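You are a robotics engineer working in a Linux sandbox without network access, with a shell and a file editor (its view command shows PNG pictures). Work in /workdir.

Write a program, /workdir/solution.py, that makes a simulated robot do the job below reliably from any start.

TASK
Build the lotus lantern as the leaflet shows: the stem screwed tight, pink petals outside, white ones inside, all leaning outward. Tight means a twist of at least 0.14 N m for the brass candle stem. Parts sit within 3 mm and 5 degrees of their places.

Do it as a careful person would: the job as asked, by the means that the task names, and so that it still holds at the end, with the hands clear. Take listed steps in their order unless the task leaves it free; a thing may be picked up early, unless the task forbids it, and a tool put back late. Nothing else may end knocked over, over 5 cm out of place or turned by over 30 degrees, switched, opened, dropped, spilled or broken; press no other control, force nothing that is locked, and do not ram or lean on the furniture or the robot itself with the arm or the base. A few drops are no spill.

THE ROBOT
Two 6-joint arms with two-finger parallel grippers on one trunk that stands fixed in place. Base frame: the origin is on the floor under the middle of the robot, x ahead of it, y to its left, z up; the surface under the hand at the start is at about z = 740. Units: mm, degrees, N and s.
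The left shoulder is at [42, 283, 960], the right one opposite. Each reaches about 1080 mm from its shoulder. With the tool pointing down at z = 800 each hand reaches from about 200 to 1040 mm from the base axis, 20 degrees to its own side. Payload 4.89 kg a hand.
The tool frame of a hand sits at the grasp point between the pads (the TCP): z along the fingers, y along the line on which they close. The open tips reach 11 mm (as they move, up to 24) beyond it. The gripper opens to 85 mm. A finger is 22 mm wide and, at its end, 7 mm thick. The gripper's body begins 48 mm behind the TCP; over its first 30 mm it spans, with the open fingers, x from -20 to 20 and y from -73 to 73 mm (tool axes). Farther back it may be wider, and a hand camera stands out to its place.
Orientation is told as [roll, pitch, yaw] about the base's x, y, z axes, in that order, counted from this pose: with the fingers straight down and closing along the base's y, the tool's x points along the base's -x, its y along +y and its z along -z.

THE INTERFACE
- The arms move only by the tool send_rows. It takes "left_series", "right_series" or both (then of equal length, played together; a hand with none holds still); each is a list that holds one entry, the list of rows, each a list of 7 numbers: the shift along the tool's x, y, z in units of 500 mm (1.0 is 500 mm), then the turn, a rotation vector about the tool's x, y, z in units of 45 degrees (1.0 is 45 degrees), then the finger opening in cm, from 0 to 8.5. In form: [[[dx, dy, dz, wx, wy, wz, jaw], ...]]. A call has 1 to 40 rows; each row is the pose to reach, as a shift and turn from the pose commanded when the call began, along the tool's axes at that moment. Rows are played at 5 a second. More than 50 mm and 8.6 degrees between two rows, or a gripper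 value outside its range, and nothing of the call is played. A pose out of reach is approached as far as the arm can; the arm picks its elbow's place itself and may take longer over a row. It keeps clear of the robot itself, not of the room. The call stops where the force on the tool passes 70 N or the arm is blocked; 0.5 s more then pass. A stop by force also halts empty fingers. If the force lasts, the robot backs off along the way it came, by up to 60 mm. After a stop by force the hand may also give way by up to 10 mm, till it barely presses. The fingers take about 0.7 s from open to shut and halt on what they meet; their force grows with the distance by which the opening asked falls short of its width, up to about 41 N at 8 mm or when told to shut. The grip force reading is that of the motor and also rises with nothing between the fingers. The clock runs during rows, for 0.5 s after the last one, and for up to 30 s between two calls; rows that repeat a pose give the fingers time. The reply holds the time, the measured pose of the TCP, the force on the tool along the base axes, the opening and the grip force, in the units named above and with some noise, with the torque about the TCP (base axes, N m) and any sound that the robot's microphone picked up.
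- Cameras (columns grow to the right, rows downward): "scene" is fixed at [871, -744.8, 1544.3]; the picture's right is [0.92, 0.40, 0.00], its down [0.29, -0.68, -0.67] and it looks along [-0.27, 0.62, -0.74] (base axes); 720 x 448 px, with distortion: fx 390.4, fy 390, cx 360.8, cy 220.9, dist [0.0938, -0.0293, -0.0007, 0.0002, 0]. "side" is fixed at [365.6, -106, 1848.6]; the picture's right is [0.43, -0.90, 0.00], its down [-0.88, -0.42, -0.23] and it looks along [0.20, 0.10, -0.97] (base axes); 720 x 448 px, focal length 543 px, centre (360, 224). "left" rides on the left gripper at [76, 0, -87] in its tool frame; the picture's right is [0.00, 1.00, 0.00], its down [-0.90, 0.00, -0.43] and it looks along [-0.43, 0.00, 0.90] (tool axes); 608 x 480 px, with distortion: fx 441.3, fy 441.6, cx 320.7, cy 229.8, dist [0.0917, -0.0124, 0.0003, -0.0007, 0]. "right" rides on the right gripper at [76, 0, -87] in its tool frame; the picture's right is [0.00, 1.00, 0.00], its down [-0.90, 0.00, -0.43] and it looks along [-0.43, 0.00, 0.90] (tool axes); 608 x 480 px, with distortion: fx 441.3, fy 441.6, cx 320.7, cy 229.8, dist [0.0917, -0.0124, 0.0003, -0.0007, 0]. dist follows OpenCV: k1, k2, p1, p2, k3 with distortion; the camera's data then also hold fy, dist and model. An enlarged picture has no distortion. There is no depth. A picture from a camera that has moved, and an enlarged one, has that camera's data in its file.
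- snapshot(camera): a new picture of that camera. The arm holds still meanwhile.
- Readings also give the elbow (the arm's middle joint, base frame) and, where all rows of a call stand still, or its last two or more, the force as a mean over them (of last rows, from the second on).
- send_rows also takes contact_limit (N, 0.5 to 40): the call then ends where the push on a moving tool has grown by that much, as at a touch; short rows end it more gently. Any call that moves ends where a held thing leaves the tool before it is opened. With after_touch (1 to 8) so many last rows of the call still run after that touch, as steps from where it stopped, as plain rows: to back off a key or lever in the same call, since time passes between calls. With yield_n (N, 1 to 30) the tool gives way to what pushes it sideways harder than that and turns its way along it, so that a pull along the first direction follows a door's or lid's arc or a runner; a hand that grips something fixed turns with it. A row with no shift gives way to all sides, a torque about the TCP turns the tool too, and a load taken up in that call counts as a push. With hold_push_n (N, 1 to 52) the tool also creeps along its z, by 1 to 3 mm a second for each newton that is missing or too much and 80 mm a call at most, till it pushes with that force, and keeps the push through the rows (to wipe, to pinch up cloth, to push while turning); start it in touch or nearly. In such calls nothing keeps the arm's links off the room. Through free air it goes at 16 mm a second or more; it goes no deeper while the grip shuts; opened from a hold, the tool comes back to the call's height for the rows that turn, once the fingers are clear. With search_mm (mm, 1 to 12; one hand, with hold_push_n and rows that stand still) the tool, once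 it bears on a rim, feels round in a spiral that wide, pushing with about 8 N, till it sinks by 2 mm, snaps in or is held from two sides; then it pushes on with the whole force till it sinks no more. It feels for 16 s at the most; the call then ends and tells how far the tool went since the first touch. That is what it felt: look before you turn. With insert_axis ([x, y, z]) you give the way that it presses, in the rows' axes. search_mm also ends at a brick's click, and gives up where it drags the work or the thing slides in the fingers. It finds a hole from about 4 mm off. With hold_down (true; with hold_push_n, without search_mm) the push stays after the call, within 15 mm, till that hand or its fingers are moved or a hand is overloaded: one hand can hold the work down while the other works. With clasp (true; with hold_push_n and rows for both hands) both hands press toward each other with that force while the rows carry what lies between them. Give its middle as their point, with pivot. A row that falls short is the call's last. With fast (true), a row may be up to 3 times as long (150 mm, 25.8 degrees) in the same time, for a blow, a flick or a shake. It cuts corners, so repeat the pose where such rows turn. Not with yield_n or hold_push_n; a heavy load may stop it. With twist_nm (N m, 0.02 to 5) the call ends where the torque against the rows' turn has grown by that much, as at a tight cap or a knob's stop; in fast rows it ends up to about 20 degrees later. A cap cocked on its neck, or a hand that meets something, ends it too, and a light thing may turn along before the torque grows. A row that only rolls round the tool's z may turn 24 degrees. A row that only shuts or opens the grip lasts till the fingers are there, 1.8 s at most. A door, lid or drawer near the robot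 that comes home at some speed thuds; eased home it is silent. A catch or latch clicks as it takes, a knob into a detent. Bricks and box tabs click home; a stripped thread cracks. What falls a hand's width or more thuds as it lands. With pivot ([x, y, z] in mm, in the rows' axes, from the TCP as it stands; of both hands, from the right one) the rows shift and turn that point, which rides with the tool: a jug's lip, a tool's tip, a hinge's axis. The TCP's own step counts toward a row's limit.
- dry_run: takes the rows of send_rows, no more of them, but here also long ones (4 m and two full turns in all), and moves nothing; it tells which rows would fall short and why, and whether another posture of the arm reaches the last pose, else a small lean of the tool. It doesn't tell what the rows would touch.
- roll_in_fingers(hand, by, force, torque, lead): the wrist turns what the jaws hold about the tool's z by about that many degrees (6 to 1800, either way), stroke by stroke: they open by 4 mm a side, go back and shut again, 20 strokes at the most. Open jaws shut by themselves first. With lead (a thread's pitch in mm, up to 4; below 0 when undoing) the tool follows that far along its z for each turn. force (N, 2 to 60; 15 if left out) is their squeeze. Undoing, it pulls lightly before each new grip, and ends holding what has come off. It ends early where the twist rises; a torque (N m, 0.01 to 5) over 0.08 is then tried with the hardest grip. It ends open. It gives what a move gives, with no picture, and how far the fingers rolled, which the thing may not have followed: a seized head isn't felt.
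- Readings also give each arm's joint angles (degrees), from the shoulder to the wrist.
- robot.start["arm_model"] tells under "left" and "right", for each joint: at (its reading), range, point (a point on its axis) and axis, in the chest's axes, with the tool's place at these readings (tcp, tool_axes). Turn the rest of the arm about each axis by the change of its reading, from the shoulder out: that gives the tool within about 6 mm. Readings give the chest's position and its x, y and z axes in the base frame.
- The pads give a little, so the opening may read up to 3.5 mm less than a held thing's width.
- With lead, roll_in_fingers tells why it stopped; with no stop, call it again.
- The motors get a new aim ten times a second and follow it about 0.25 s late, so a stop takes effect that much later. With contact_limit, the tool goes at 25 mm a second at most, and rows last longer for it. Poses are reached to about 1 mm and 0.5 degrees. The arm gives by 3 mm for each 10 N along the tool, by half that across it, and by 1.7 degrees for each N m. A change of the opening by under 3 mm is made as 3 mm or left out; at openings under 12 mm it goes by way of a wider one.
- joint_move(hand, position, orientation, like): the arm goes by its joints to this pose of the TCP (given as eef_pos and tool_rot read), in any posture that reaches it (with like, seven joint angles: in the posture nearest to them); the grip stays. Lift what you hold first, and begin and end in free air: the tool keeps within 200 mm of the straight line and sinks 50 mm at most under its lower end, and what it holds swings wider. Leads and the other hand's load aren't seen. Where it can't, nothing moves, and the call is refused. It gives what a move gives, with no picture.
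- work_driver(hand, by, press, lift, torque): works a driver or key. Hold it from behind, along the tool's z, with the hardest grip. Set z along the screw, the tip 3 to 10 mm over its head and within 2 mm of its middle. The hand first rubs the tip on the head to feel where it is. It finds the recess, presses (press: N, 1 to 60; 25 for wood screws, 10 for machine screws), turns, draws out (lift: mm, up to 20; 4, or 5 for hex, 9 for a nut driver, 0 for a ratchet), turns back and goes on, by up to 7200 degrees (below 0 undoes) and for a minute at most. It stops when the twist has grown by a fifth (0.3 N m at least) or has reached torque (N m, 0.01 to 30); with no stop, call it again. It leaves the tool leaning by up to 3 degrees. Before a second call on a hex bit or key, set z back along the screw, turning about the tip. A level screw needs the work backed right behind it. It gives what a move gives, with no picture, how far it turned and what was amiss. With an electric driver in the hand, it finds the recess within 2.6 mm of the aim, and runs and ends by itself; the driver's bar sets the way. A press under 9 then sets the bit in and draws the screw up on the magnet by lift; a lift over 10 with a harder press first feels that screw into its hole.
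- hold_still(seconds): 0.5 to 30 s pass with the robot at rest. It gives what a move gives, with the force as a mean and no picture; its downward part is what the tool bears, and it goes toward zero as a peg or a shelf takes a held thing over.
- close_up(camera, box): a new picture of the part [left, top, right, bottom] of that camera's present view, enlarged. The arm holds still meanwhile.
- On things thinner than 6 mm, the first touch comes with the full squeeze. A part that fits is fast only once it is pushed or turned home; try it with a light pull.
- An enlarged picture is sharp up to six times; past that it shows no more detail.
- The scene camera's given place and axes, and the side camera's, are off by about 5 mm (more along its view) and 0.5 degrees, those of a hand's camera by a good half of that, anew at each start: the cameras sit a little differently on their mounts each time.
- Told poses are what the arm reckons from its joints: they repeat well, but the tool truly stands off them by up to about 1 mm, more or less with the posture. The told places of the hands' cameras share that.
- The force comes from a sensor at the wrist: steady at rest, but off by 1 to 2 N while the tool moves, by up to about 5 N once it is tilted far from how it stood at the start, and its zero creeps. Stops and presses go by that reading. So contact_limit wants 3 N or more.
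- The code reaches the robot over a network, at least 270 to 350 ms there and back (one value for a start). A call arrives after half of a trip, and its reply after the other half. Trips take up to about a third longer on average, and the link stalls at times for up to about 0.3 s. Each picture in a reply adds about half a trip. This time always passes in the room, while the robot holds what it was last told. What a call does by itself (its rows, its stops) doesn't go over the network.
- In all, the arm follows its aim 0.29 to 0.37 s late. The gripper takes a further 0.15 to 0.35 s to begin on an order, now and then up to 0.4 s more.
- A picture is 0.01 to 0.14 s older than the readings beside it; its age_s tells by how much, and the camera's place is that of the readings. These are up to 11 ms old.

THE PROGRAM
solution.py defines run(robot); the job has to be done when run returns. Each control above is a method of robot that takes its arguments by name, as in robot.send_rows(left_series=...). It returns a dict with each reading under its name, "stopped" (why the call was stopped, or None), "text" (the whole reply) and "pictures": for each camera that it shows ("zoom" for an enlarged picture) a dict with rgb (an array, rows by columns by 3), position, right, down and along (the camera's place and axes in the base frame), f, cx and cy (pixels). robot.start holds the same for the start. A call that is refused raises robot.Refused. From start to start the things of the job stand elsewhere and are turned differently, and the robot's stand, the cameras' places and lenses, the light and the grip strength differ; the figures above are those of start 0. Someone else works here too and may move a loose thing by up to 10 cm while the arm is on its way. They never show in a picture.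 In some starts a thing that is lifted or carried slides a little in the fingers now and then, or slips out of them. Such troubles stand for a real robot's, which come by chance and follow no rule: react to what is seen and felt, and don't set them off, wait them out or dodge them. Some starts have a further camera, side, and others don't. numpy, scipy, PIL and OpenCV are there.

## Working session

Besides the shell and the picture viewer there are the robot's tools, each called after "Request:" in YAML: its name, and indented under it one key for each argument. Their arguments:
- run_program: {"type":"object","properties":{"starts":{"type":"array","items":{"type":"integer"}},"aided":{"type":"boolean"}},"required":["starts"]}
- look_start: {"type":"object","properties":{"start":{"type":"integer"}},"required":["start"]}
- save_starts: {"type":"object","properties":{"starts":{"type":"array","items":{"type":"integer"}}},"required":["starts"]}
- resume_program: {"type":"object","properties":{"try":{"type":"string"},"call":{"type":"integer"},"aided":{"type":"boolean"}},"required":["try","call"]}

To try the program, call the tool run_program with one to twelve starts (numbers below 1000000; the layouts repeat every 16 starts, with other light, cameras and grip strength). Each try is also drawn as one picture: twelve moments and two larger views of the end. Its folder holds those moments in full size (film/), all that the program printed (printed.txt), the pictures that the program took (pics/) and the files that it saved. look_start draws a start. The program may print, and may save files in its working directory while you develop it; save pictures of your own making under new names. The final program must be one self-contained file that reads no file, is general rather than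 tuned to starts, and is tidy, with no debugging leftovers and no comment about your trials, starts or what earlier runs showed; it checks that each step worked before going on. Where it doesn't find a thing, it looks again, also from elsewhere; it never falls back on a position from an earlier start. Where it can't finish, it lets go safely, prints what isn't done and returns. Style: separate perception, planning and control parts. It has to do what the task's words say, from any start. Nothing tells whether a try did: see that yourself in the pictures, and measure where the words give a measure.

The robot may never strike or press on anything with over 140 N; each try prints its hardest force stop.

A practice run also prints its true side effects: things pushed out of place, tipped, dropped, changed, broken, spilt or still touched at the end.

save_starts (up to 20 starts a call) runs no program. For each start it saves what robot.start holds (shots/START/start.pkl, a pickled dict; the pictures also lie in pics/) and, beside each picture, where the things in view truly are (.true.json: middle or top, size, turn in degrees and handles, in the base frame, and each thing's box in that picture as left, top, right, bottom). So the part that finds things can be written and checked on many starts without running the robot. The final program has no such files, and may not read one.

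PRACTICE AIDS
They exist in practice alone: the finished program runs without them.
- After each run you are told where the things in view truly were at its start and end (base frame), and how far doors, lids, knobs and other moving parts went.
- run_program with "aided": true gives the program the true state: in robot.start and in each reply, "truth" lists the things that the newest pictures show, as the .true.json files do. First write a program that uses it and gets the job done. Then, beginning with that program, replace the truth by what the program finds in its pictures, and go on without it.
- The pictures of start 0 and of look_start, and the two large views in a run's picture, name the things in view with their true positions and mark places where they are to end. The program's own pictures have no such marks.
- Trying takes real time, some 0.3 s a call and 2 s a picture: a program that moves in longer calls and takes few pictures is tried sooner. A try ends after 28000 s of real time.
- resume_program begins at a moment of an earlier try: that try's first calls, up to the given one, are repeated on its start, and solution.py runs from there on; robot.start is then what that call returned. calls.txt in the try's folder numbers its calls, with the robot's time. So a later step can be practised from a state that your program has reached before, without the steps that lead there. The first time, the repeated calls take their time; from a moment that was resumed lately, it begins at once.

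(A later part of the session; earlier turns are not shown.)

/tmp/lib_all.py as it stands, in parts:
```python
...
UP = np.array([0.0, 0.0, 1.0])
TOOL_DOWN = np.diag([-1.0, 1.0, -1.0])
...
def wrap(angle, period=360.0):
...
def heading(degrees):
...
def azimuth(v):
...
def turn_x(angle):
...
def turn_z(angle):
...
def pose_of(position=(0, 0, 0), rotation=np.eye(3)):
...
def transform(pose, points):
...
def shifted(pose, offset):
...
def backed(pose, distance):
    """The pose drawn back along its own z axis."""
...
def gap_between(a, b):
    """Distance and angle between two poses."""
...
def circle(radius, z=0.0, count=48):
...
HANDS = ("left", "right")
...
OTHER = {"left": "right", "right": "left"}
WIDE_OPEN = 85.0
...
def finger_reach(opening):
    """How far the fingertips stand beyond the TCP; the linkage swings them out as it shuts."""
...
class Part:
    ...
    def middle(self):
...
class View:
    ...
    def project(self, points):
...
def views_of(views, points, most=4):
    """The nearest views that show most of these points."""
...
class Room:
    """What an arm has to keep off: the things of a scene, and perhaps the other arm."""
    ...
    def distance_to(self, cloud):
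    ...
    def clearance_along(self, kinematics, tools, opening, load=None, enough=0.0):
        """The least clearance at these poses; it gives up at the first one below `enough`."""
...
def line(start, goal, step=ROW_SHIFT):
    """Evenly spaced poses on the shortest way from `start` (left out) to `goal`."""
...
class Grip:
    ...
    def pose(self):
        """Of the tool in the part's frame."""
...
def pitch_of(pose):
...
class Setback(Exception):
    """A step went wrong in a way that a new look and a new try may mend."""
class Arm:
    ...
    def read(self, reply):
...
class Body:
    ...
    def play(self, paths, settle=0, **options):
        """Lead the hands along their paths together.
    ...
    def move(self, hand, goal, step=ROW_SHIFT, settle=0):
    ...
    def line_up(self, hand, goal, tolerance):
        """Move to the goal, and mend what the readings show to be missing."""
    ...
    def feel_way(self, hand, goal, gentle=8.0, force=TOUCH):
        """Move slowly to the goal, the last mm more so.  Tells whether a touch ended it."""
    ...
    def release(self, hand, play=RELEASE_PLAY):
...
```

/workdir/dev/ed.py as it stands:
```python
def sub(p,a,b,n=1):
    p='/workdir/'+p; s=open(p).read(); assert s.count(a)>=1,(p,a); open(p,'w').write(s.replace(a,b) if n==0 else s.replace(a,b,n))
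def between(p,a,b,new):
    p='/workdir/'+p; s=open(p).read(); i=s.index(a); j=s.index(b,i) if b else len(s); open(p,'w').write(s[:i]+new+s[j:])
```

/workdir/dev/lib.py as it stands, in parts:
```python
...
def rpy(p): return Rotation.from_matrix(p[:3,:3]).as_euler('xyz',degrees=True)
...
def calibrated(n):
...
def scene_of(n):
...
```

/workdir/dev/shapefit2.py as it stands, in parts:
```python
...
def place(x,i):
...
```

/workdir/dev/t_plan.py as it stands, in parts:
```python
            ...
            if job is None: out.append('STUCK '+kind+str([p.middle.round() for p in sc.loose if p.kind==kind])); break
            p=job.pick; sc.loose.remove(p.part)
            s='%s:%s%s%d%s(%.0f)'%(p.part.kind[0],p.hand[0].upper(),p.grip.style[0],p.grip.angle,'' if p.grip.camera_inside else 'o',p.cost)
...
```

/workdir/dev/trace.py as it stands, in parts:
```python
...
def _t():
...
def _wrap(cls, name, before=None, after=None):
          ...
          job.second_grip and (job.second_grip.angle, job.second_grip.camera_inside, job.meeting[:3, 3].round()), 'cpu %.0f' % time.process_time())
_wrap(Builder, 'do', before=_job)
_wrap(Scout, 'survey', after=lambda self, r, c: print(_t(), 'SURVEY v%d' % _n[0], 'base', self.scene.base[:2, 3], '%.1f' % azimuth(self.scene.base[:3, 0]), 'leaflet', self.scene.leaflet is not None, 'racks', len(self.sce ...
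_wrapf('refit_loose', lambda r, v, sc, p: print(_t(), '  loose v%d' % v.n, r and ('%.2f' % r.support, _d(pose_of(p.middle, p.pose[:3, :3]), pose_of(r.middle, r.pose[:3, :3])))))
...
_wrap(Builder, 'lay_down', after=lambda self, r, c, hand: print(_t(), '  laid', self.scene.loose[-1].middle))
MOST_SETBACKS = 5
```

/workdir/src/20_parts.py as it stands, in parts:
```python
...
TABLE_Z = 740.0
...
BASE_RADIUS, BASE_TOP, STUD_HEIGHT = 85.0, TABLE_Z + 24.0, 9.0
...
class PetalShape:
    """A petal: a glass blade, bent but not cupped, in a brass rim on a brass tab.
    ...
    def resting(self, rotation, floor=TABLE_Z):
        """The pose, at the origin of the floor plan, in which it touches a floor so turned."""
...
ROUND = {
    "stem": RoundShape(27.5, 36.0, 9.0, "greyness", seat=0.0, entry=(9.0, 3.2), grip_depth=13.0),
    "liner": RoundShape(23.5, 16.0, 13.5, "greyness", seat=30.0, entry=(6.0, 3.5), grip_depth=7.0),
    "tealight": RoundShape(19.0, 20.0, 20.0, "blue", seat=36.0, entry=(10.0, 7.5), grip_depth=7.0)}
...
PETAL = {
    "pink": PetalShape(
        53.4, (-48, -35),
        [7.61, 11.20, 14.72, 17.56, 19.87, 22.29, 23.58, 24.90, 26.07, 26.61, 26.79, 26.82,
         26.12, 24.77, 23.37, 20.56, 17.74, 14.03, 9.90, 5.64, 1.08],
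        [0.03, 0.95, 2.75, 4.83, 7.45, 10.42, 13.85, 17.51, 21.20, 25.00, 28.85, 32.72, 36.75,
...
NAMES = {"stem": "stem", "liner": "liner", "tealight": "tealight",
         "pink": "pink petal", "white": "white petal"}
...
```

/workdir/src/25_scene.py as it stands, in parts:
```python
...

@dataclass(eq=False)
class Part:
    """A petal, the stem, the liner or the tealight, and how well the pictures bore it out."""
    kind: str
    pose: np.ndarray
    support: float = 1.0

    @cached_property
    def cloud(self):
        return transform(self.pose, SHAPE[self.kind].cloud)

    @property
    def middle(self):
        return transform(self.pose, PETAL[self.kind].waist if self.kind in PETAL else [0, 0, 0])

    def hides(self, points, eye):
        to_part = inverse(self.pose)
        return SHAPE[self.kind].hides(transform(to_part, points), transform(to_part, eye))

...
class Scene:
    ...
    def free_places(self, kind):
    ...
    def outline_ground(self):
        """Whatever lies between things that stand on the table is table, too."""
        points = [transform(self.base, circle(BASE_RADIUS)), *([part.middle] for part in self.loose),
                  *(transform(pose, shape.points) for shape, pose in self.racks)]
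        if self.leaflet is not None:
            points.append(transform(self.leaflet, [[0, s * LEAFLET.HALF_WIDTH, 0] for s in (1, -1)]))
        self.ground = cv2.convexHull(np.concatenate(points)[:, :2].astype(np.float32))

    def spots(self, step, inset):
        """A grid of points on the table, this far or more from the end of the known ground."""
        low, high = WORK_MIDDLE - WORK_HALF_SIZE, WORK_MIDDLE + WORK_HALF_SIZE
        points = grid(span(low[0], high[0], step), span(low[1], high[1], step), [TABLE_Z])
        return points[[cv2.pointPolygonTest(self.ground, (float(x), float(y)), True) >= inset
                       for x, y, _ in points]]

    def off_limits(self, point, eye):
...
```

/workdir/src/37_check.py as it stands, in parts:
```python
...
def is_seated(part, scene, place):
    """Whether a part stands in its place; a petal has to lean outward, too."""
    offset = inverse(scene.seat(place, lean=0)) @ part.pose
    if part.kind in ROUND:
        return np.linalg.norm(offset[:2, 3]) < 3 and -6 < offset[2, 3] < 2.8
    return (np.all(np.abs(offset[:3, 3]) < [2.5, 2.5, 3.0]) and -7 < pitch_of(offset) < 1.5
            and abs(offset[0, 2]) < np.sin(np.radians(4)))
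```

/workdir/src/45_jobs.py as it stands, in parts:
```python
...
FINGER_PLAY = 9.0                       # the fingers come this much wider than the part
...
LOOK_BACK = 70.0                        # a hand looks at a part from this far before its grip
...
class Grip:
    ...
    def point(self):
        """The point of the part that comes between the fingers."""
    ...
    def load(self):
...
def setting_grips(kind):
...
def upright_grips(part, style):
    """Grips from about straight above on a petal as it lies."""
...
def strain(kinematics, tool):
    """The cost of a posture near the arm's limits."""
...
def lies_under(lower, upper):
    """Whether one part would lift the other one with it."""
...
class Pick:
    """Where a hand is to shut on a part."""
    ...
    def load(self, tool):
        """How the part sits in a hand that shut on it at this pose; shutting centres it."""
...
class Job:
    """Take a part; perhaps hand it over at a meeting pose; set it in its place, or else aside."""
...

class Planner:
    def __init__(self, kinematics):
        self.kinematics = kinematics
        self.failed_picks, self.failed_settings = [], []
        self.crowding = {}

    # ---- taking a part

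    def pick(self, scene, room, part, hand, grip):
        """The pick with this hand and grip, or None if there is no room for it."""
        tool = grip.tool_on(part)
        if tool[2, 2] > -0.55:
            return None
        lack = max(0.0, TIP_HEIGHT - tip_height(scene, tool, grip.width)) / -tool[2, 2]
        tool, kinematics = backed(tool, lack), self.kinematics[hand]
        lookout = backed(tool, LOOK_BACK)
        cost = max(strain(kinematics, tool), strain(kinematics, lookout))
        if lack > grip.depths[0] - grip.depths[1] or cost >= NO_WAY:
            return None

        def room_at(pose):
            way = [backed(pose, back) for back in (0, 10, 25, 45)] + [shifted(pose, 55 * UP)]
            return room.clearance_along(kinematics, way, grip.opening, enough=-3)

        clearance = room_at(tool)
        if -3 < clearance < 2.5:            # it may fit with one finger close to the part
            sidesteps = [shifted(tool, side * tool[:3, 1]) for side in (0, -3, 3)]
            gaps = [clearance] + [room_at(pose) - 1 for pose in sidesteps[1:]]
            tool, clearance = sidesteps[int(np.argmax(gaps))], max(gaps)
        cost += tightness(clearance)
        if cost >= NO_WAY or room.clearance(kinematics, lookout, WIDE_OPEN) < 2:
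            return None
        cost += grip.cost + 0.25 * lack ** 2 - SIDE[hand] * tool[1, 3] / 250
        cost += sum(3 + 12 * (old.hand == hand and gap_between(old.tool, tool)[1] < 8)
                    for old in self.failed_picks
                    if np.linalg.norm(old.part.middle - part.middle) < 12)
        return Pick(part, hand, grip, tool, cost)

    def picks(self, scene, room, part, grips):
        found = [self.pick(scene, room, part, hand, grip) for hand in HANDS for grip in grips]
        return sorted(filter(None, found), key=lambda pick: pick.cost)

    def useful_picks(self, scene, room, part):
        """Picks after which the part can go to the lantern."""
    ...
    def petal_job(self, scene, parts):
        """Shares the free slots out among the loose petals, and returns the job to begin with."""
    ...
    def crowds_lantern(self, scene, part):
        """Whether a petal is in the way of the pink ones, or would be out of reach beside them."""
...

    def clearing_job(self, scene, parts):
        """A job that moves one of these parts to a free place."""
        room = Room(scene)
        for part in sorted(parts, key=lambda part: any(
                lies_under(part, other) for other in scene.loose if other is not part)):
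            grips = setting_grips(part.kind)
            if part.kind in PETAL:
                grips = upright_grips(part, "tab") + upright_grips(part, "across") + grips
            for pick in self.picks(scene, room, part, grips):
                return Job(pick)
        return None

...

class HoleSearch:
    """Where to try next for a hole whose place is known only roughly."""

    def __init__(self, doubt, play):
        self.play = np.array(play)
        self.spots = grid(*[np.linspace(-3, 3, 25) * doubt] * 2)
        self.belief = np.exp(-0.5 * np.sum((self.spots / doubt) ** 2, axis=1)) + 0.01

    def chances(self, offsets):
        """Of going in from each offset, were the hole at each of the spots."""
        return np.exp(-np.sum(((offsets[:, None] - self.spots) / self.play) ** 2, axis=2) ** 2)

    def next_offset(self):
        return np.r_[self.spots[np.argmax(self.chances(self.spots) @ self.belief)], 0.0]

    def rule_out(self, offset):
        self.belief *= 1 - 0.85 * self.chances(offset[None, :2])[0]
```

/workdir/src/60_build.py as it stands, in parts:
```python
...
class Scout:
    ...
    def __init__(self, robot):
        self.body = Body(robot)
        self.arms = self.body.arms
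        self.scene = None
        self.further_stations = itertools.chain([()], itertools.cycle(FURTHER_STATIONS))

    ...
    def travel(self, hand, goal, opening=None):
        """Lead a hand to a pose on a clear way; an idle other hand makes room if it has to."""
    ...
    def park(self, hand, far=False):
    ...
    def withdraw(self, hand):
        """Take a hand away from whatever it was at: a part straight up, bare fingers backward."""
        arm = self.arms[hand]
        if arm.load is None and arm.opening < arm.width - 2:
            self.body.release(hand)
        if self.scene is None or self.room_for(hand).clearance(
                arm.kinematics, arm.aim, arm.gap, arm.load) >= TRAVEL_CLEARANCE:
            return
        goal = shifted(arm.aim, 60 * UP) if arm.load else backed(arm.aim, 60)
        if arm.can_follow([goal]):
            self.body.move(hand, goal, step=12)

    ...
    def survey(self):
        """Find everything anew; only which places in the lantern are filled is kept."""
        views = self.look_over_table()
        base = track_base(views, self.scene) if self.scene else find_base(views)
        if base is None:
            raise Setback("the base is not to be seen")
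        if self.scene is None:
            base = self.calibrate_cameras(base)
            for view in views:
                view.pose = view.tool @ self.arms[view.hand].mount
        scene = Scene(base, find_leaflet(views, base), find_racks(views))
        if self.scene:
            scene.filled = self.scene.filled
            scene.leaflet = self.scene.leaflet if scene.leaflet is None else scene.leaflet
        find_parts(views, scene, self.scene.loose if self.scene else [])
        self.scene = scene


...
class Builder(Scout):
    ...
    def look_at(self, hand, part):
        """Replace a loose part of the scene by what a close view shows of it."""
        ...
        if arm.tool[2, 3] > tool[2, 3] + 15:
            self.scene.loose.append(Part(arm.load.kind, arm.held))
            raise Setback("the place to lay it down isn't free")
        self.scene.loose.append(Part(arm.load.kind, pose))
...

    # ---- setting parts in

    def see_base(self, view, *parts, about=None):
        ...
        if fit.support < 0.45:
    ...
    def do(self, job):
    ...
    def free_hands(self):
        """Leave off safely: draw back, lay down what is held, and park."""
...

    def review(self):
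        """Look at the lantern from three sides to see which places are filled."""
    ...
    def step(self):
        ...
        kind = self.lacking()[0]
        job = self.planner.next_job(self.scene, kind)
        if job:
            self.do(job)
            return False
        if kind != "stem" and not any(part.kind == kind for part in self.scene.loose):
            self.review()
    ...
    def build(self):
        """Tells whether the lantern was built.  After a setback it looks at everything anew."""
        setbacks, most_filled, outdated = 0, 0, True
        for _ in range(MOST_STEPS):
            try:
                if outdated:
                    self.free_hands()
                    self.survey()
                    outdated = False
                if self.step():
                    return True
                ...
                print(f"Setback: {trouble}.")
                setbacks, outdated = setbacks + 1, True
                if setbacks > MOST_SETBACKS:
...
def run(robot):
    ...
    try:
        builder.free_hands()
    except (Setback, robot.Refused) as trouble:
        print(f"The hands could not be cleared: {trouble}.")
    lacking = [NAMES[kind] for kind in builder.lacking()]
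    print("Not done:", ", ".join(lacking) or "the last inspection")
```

```bash
cd /workdir && python3 - <<'E'
exec(open('/workdir/dev/ed.py').read())
sub('src/37_check.py','''    return (np.all(np.abs(offset[:3, 3]) < [2.5, 2.5, 3.0]) and -7 < pitch_of(offset) < 1.5
            and abs(offset[0, 2]) < np.sin(np.radians(4)))''','''    return (np.all(np.abs(offset[:3, 3]) < [3.5, 3.5, 3.0]) and abs(pitch_of(offset)) < 7
            and abs(offset[0, 2]) < np.sin(np.radians(5)))''')
sub('src/37_check.py','''stands in its place; a petal has to lean outward, too."""''','''stands in its place, within what a picture can tell."""''')
E
(OMP_NUM_THREADS=1 python3 dev/t_plan.py 7 0 1 2 3 4 5 6 > /tmp/p1.txt 2>&1 &  OMP_NUM_THREADS=1 python3 dev/t_plan.py 8 9 10 11 12 13 14 15 > /tmp/p2.txt 2>&1; wait); cat /tmp/p1.txt /tmp/p2.txt | sed 's/array//g; s/  */ /g' | cut -c1-420
```

```text
7 35s s:Rr0(-0) l:Lr0(-0) t:Lr0(-0) w:Rt109o(-0)ASIDE(([ 632., -137.]), ([669., -69., 750.]), 109) p:La-48o(-1)ASIDE(([627., 184.]), ([ 546., -279., 762.]), -48) p:Lw-35(6) p:Rw-20(-1) p:Lw-20(-1) p:Lw-20(-2) p:Lt-59o(7)ASIDE(([645., 287.]), ([506., 310., 762.]), -48) p:Lw-20(-1) STUCK pink[([520., 459., 754.])] w:Rt109o(-0)>15 w:Lt108o(1)>15 w:Lt108o(1)>25[3] w:Rt109(-1)>25[3] w:Lt133o(10)>25[3] w:Ra108o(5)ASIDE(([ 
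0 17s s:Rr0(-1) l:Lr0(-1) t:Rr0(-1) w:Lt109o(-0)ASIDE(([527., 11.]), ([768., 251., 750.]), 109) p:Lw-20(-0) p:Lw-20(-1) p:Lw-20(1) p:Rw-20(1) p:Lw-35(6) p:Lw-35(6) w:Rt108o(-1)>15 w:Rt108o(-1)>15[2] w:Lt109o(-1)>25[3] w:Rt121o(7)>15 w:Rt109o(-2)>25[3] w:Rt108o(-2)>25[3]
1 14s s:Rr0(-1) l:Lr0(-1) t:Lr0(-0) p:Lw-20(-1) p:Lw-20(-1) p:Lw-20(-1) p:Lw-20(-1) p:Rw-20(1) p:Lw0(6) w:Lt109o(0)>15 w:Rt109o(-1)>15 w:Rt109o(-1)>25[3] w:Rt109o(-2)>25[3] w:Rt109o(-2)>15[9] w:Rt109o(-2)>25[3]
2 14s s:Rr0(-1) l:Lr0(-0) t:Rr0(-0) w:Ra88o(-0)ASIDE(([ 807., -113.]), ([546., 54., 750.]), 109) p:Lw-20(-1) p:Lw-20(-1) p:Rw-20(1) p:Lw-20(-2) p:Lw-35(11) p:Lw-35(6) w:Lt108o(-0)>15 w:Rt108o(-1)>15 w:Rt90o(6)>15 w:Rt109o(-0)>25[3] w:Rt109o(-2)>25[3] w:Lt91o(7)>5[11]
3 17s s:Rr0(-2) l:Rr0(-0) t:Lr0(-0) w:Ra92o(1)ASIDE(([ 639., -241.]), ([793., 128., 750.]), 109) p:Lw-20(-1) p:Lw-20(-1) p:Lw-28(11) p:Lw-20(-1) p:Lw-35(6) p:Rw-20(1) w:Rw-12(6) w:Rt109o(-0)>15 w:Lt109o(-0)>25[3] w:Rt109o(-1)>25[3] w:Rt108(0)>25[3] w:Rt108o(-2)>25[3]
4 24s s:Rr0(-0) l:Lr0(-0) t:Rr-30(-1) w:Rt109(0)ASIDE(([ 435., -241.]), ([373., 54., 750.]), 109) p:Rw-20(-0) p:Lw-20(-0) p:Lw-20(-1) p:Lw-20(1) p:Lw-35(8) p:Lt-35o(18)ASIDE(([640., 80.]), ([669., 16., 742.]), -48) p:Lw-20(-0) w:Lt109o(-0)>15 w:Rt109o(-0)>25[3] w:Rt109o(-2)>15 w:Lt108o(1)>25[3] w:Rt109o(0)>25[3] w:La108o(7)ASIDE(([ 356., -310.]), ([373., 54., 750.]), 109) w:Lt109o(-0)>25[3]
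5 20s s:Rr0(-1) l:Lr0(-0) t:Rr0(0) w:Ra108o(5)ASIDE(([ 568., -231.]), ([398., -69., 750.]), 109) p:Lw-20(3) p:Rw-20(-0) p:Lw-20(-1) p:Lw-35(7) p:Lw-20(13) p:Lw-35(12) w:Rt109o(-0)>15 w:Rw-12(6) w:Rt108o(-2)>25[3] w:Rt108o(0)>25[3] w:Lt108o(1)>25[3] w:Rt96o(4)>25[3]
6 18s s:Rr0(-1) l:Rr0(-0) t:Rr0(-0) w:La109o(6)ASIDE(([545., 48.]), ([398., 79., 750.]), 109) p:Lw-20(-0) p:Lw-20(-1) p:Rw-35(7) p:Lw-20(-1) p:Lw-20(-1) p:Lw-35(5) w:Lt108o(-0)>15 w:Rt109o(-2)>15 w:Rt108o(-2)>25[3] w:Lt132(12)>25[3] w:Rt108o(1)>25[3] w:Lt108o(1)>25[3]
8 33s s:Rr0(-0) l:Lr0(-0) t:Rr0(-0) w:Rt109o(-0)ASIDE(([ 816., -111.]), ([482., 14., 750.]), 109) p:Lw-20(-1) p:Lw-20(-1) p:Lw-20(-1) p:Lw-35(6) p:Lw-42(6)[10] p:Lt-60o(8)ASIDE(([530., 187.]), ([481., 113., 742.]), -48) p:Lw-35(4) w:Rt108o(-1)>15 w:Lt108o(-0)>15 w:Rt109o(-1)>15 w:Rt108o(-2)>25[3] w:Ra108o(5)ASIDE(([ 455., -177.]), ([466., -25., 750.]), 109) w:Lt109o(0)>25[3] w:Ra108o(4)ASIDE(([ 507., -220.]), ([466.,
9 19s s:Rr0(-1) l:Rr0(-0) t:Lr0(-0) w:Rt108o(-1)ASIDE(([ 744., -228.]), ([842., -20., 750.]), 109) p:Lw-20(-0) p:Lw-20(-1) p:Lw-20(-1) p:Lw-35(11) p:Lw-42(7)[10] p:La-71o(6)ASIDE(([494., 16.]), ([858., 89., 742.]), -48) p:Lw-20(-0) w:Lt109o(1)>15 w:Lt109o(1)>15 w:Rt108o(-2)>25[3] w:Rt108(-0)>25[3] w:Rt92o(6)>25[3] w:Rt108o(-2)>15[9]
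10 14s s:Rr0(-0) l:Lr0(-1) t:Rr0(-0) p:Rw-20(0) p:Lw-35(6) p:Lw-20(-1) p:Lw-35(7) p:Lw-35(7) p:Lw-35(10) w:Rt108o(-1)>15 w:Lt109o(1)>15 w:Lt121o(7)>25[4] w:Rt109o(-2)>15 w:Rt108o(-2)>25[3] w:Lt91o(10)>25[3]
11 12s s:Rr0(-0) l:Lr0(-1) t:Lr0(-0) w:Ra108o(5)ASIDE(([ 503., -141.]), ([408., 14., 750.]), 109) p:Lw-20(-1) p:Rw-20(1) p:Lw-20(-0) p:Lw-35(6) p:Lw-28(2) p:Lw-35(6) w:Lt108o(-0)>15 w:Rw-12(6) w:Rt109o(-1)>25[3] w:Rt108o(0)>25[3] w:Rt108o(-2)>25[3] w:Rt108o(-2)>25[3]
12 14s s:Rr0(-1) l:Rr0(-0) t:Lr0(-0) p:Lw-35(8) p:Lw-20(-1) p:Lw-28(2) p:Lw-20(-2) p:Rw-20(2) p:Rw-35(11) w:Rt108o(-1)>15 w:Rt108o(-1)>15 w:Lt133o(9)>15 w:Rt108o(-1)>25[3] w:Lt108o(1)>25[3] w:Rt90o(5)>25[3]
13 15s s:Rr0(-0) l:Lr0(-1) t:Rr0(-1) w:Lt109o(-0)ASIDE(([414., 93.]), ([334., 137., 750.]), 109) p:Lw-35(7) p:Rw-20(1) p:Lw-20(-1) p:Lw-20(-1) p:Lw-35(6) p:Lw-10(3) w:Rw-12(6) w:Lt109o(-1)>15 w:Rt109o(-0)>25[3] w:Lt108o(1)>25[3] w:Rt109o(-2)>25[3] w:Lt92o(9)>25[3]
14 54s s:Rr0(-0) l:Lr0(-0) t:Lr0(-0) p:Rw-20(1) p:Lw-20(-1) p:Lw-35(9) p:Lw-35(6) p:Lt-59o(6)ASIDE(([641., 414.]), ([422., 155., 742.]), -48) p:Lw-42(8)[10] p:Lt-59o(8)ASIDE(([675., 139.]), ([422., 155., 742.]), -48) p:Lw-42(8)[10] w:Rt109o(-1)>15 w:Rt109o(-0)>15 w:Rt109o(-1)>25[3] w:Rt108o(-1)>25[3] w:Lt108o(2)>25[3] w:Rt109o(-1)>25[3]
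15 49s s:Rr0(-0) l:Lr0(-1) t:Rr0(-0) w:Rt109o(-0)ASIDE(([ 861., -146.]), ([705., 161., 770.]), 109) p:Rt-47o(15)ASIDE(([751., 25.]), ([ 694., -427., 762.]), -48) p:Lw-20(-0) p:Rw-20(-1) p:Lw-20(-1) p:Lw-35(9) p:Lw-35(14) p:Rt-59o(8)ASIDE(([641., 31.]), ([687., 221., 762.]), -48) p:Lw-20(-1)ASIDE(([744., 221.]), ([932., -16., 742.]), -48) p:Rw-20(3) w:Lt109o(1)>15 w:Lt109o(-1)>15 w:Rt109o(-1)>25[3] w:Lt109o(1)>25[3] w
```

```bash
cd /workdir && cat > /tmp/a.py <<'E'
import sys; sys.path.insert(0,'/workdir/dev')
from lib import *
sc=scene_of(7); vs=calibrated(7)[0]
p=[p for p in sc.loose if np.linalg.norm(p.middle[:2]-[520,459])<9][0]
print(rpy(p.pose),p.pose[:3,3],[(s.half,q[:2,3],azimuth(q[:3,0])) for s,q in sc.racks])
v=views_of(vs,p.cloud)[0]; c=v.project(p.middle)[0].astype(int)
im=v.rgb[max(0,c[1]-130):c[1]+130,max(0,c[0]-170):c[0]+170,::-1]
cv2.imwrite('/tmp/m.png',cv2.resize(im,None,fx=2,fy=2))
print((transform(PETAL['pink'].resting(turn_x(-48)),PETAL['pink'].rim*[0,1,1])[:,1:]-[0,740]).round(0).tolist())
print((transform(PETAL['white'].resting(turn_x(109)),PETAL['white'].rim*[0,1,1])[:,1:]-[0,740]).round(0).tolist())
E
OMP_NUM_THREADS=1 python3 /tmp/a.py
```

```text
[-47.96  -0.08  79.2 ] [576.   448.52 741.79] [(array([ 95., 112.]), array([511.67, 319.54]), -0.05878820179523384), (array([ 95., 100.]), array([ 511.36, -241.32]), -0.1468731249280638)]
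[[14.0, 14.0], [18.0, 16.0], [22.0, 18.0], [27.0, 19.0], [31.0, 20.0], [36.0, 20.0], [40.0, 19.0], [44.0, 18.0], [49.0, 17.0], [53.0, 16.0], [57.0, 14.0], [61.0, 13.0], [65.0, 11.0], [69.0, 9.0], [73.0, 7.0], [77.0, 5.0], [81.0, 4.0], [86.0, 2.0], [90.0, 2.0], [95.0, 1.0], [99.0, 1.0]]
[[-18.0, 4.0], [-22.0, 3.0], [-26.0, 2.0], [-29.0, 2.0], [-33.0, 1.0], [-37.0, 1.0], [-41.0, 2.0], [-45.0, 2.0], [-49.0, 2.0], [-53.0, 3.0], [-57.0, 3.0], [-61.0, 3.0], [-65.0, 4.0], [-68.0, 4.0], [-72.0, 4.0], [-76.0, 5.0], [-80.0, 5.0], [-84.0, 4.0], [-87.0, 4.0], [-91.0, 3.0], [-94.0, 1.0]]
```

View /tmp/m.png

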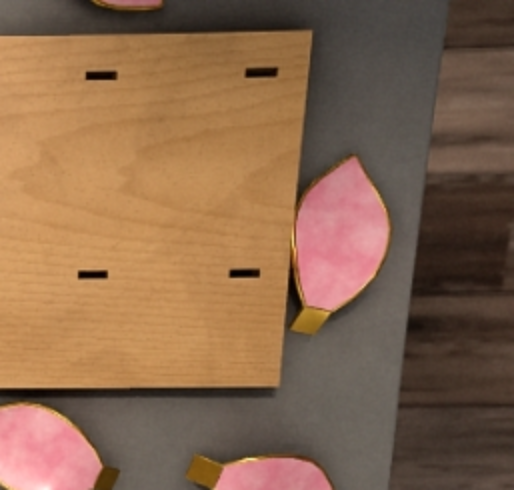

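```bash
cd /workdir && python3 - <<'E'
exec(open('/workdir/dev/ed.py').read())
p='src/45_jobs.py'
sub(p,'''class Planner:
''','''@dataclass
class Drag:
    """Slide a petal by `shift` under the shut fingers, which rest on its back at `tool`."""
    part: Part
    hand: str
    tool: np.ndarray
    shift: np.ndarray


def lying_flat(part):
    """A petal as it will lie once nothing props it up."""
    shape = PETAL[part.kind]
    flat = shape.resting(turn_z(azimuth(part.pose[:3, 0])) @ turn_x(shape.rests[0]))
    return Part(part.kind, shifted(flat, part.pose[:3, 3] * [1, 1, 0]))


class Planner:
''')
sub(p,'self.failed_picks, self.failed_settings = [], []','self.failed_picks, self.failed_settings, self.drags = [], [], []')
sub(p,'''        cost += sum(3 + 12 * (old.hand == hand and gap_between(old.tool, tool)[1] < 8)
                    for old in self.failed_picks
                    if np.linalg.norm(old.part.middle - part.middle) < 12)
        return Pick(part, hand, grip, tool, cost)
''','''        cost += sum(3 + 12 * (old.hand == hand and gap_between(old.tool, tool)[1] < 8)
                    for old in self.failures(part))
        return Pick(part, hand, grip, tool, cost)

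    def failures(self, part):
        return [old for old in self.failed_picks
                if np.linalg.norm(old.part.middle - part.middle) < 12]
''')
between(p,'    def clearing_job(','class HoleSearch','''    def any_picks(self, scene, room, part):
        grips = setting_grips(part.kind)
        if part.kind in PETAL:
            grips = upright_grips(part, "tab") + upright_grips(part, "across") + grips
        return self.picks(scene, room, part, grips)

    def clearing_job(self, scene, parts):
        """A job that moves one of these parts to a free place."""
        room = Room(scene)
        for part in sorted(parts, key=lambda part: any(
                lies_under(part, other) for other in scene.loose if other is not part)):
            for pick in self.any_picks(scene, room, part):
                return Job(pick)
        return None

    def slides(self, scene, room, part):
        """Free shifts over the table after which a petal offers a grip, the shortest first."""
        flat, leeway = lying_flat(part), min(3.0, room.distance_to(part.cloud) - 1.5)
        tried = [drag.shift for drag in self.drags
                 if np.linalg.norm(drag.part.middle - part.middle) < 8]
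        for distance, bearing in itertools.product((14, 25, 45, 70, 100), range(0, 360, 30)):
            shift = distance * heading(azimuth(part.pose[:3, 0]) + bearing)
            moved = Part(part.kind, shifted(flat.pose, shift))
            if (all(np.linalg.norm(shift - old) > 8 for old in tried)
                    and scene.inset(moved.middle) > -20 and room.distance_to(moved.cloud) > 2
                    and all(room.distance_to(part.cloud + share * shift) > leeway
                            for share in (0.25, 0.5, 0.75))):
                picks = self.any_picks(scene, room, moved)
                if picks and picks[0].cost < 14:
                    yield shift

    def drag_job(self, scene, parts):
        """A drag that frees one of these parts; only lying petals can be dragged."""
        for part in parts:
            if part.kind in ROUND or part.pose[2, 2] > 0.93:
                continue
            room = Room(scene, [part])
            back = transform(part.pose, PETAL[part.kind].rim[3:13] * [0, 1, 1])
            spot = back[back[:, 2].argmax()] + (PetalShape.GLASS + finger_reach(0)) * UP
            for shift in self.slides(scene, room, part):
                for hand, yaw in itertools.product(HANDS[::1 if spot[1] > 0 else -1],
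                                                   (0, 90, -90, 180)):
                    tool = pose_of(spot, turn_z(wrap(azimuth(shift), 90) + yaw) @ TOOL_DOWN)
                    way = [backed(tool, LOOK_BACK), tool, shifted(tool, shift / 2),
                           shifted(tool, shift)]
                    if (all(strain(self.kinematics[hand], pose) < 3 for pose in way)
                            and room.clearance_along(self.kinematics[hand], way, 0) > 1):
                        return Drag(part, hand, tool, shift)
        return None

    # ---- the order of things

    def next_job(self, scene, kind):
        """The next job or drag towards having the parts of this kind in their places."""
        parts = [part for part in scene.loose if part.kind == kind]
        job = self.drag_job(scene, [part for part in parts if len(self.failures(part)) >= 2])
        if kind in ROUND:
            for part in parts:
                picks = self.useful_picks(scene, Room(scene), part)
                job = Job(picks[0], (kind, 0)) if picks else None
        elif parts and not job:
            crowding = [part for part in scene.loose if part.kind in PETAL
                        and scene.free_places("pink") and self.crowds_lantern(scene, part)]
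            if [part.kind for part in crowding] == [kind]:
                job = self.petal_job(scene, crowding)
            job = (job or self.clearing_job(scene, sorted(crowding, key=lambda p: p.kind == kind))
                   or self.drag_job(scene, crowding)
                   or self.petal_job(scene, parts) or self.clearing_job(scene, parts))
        neighbours = [other for other in scene.loose if other.kind != kind and any(
            cdist(other.cloud, part.cloud).min() < 45 for part in parts)]
        return job or self.drag_job(scene, parts) or self.clearing_job(scene, neighbours)


''')
p='src/25_scene.py'
sub(p,'''        return points[[cv2.pointPolygonTest(self.ground, (float(x), float(y)), True) >= inset
                       for x, y, _ in points]]
''','''        return points[[self.inset(point) >= inset for point in points]]
''')
sub(p,'''    def spots(self''','''    def inset(self, point):
        """How far a point lies inside the known ground."""
        return cv2.pointPolygonTest(self.ground, (float(point[0]), float(point[1])), True)

    def spots(self''')
sub(p,'''        points = [transform(self.base, circle(BASE_RADIUS)), *([part.middle] for part in self.loose),
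                  *(transform(pose, shape.points) for shape, pose in self.racks)]
''','''        points = [transform(self.base, circle(BASE_RADIUS)),
                  *([part.middle, part.pose[:3, 3]] for part in self.loose if part.support > 0.45),
                  *(transform(pose, shape.points) for shape, pose in self.racks)]
        if self.ground is not None:
            points.append(np.c_[self.ground[:, 0], np.zeros(len(self.ground))])
''')
p='src/60_build.py'
sub(p,'''            scene.filled = self.scene.filled
''','''            scene.filled, scene.ground = self.scene.filled, self.scene.ground
''')
sub(p,'''    # ---- setting parts in
''','''    def drag(self, job):
        hand, arm = job.hand, self.arms[job.hand]
        self.planner.drags.append(job)
        self.park(OTHER[hand])
        self.travel(hand, backed(job.tool, LOOK_BACK), WIDE_OPEN)
        tool = shifted(job.tool, self.look_at(hand, job.part).middle - job.part.middle)
        arm.opening = 0.0
        self.body.line_up(hand, backed(tool, 22), tolerance=1.0)
        self.outdated = True
        if not self.body.feel_way(hand, backed(tool, -6), gentle=14, force=3):
            raise Setback(f"the fingers don't feel the {NAMES[job.part.kind]}")
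        self.body.play({hand: line(arm.aim, shifted(arm.aim, job.shift), 3)}, hold_push_n=3)
        arm.aim = arm.tool
        self.body.move(hand, backed(arm.aim, LOOK_BACK), step=18)

    # ---- setting parts in
''')
sub(p,'''        job = self.planner.next_job(self.scene, kind)
        if job:
            self.do(job)
            return False
''','''        job = self.planner.next_job(self.scene, kind)
        if job:
            (self.drag if isinstance(job, Drag) else self.do)(job)
            return False
''')
sub(p,'setbacks, most_filled, outdated = 0, 0, True','setbacks, most_filled = 0, 0')
sub(p,'''                if outdated:
                    self.free_hands()
                    self.survey()
                    outdated = False
''','''                if self.outdated:
                    self.free_hands()
                    self.survey()
''')
sub(p,'setbacks, outdated = setbacks + 1, True','setbacks, self.outdated = setbacks + 1, True')
sub(p,'''        self.scene = None
''','''        self.scene, self.outdated = None, True
''')
sub(p,'''        self.scene = scene
''','''        self.scene, self.outdated = scene, False
''')
sub(p,'''        if arm.load is None and arm.opening < arm.width - 2:''','''        if arm.load is None and arm.opening < arm.width - 2 and arm.width > 3:''')
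sub(p,'''    def review(self):''','''    def let_go(self):
        """Leave off for good.  What finds no better place is put down right under the hand."""
        for way_out in (self.free_hands, self.put_down):
            try:
                return way_out()
            except (Setback, self.refused) as trouble:
                print(f"Setback: {trouble}.")

    def put_down(self):
        for hand, arm in self.arms.items():
            if arm.load:
                drop = arm.load.cloud(arm.aim)[:, 2].min() - TABLE_Z + 10
                self.body.feel_way(hand, shifted(arm.aim, -drop * UP))
                self.body.release(hand, FINGER_PLAY)
                self.body.move(hand, backed(arm.aim, LOOK_BACK), step=18)

    def review(self):''')
between(p,'''    try:
        builder.free_hands()''','    lacking = ','''    builder.let_go()
''')
sub('dev/trace.py',"_wrap(Builder, 'do', before=_job)","_wrap(Builder, 'do', before=_job)\n_wrap(Builder, 'drag', before=lambda self, j: print(_t(), 'DRAG', j.part.kind, j.part.middle.round(), j.hand, j.shift), after=lambda self, r, c, j: print(_t(), '  dragged'))")
sub('dev/t_plan.py',"            p=job.pick; sc.loose.remove(p.part)","""            if isinstance(job,Drag):
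                sc.loose.remove(job.part); sc.loose.append(Part(job.part.kind,shifted(lying_flat(job.part).pose,job.shift))); P.drags.append(job); out.append('%s:DRAG%s%s'%(job.part.kind[0],job.part.middle[:2].round(),job.shift[:2].round())); continue
            p=job.pick; sc.loose.remove(p.part)""")
E
OMP_NUM_THREADS=1 python3 dev/t_plan.py 7 | sed 's/array//g; s/  */ /g'; sed -i 's/MOST_SETBACKS = 5/MOST_SETBACKS = 4/' dev/trace.py; dev/build.sh dev/trace.py; (sleep 200; top -b -n 1 | head -15 > /tmp/top.txt) > /dev/null 2>&1 &
```

```text
7 40s s:Rr0(-0) l:Lr0(-0) t:Lr0(-0) w:Rt109o(-0)ASIDE(([ 632., -137.]), ([348., 54., 750.]), 109) p:La-48o(-1)ASIDE(([627., 184.]), ([ 669., -181., 742.]), -48) p:Lw-35(6) p:Rw-20(-0) p:Lw-20(-1) p:Lw-20(-2) p:Lt-59o(7)ASIDE(([645., 287.]), ([ 669., -181., 742.]), -48) p:Rw-35(4) p:DRAG[520. 459.][ 3. 14.] p:Lt-60o(6)ASIDE(([523., 473.]), ([373., 90., 742.]), -48) p:Rw-20(1) w:Lt109o(-0)>15 w:Lt108o(1)>15 w:Rt109(-1)>15 w:Lt108o(1)>25[3] w:Lt133o(10)>25[3] w:Ra108o(5)ASIDE(([ 356., -153.]), ([309., 38., 750.]), 109) w:Lt109o(-0)>25[3]
2770 solution.py
```

```bash
cd /workdir && wc -l solution.py && ls runs | tail -5 && cat /tmp/top.txt 2>/dev/null | head -20; python -c "import ast;ast.parse(open('solution.py').read())"
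```

```text
2770 solution.py
017_start65
018_start66
018_start67
018_start68
018_start69
```

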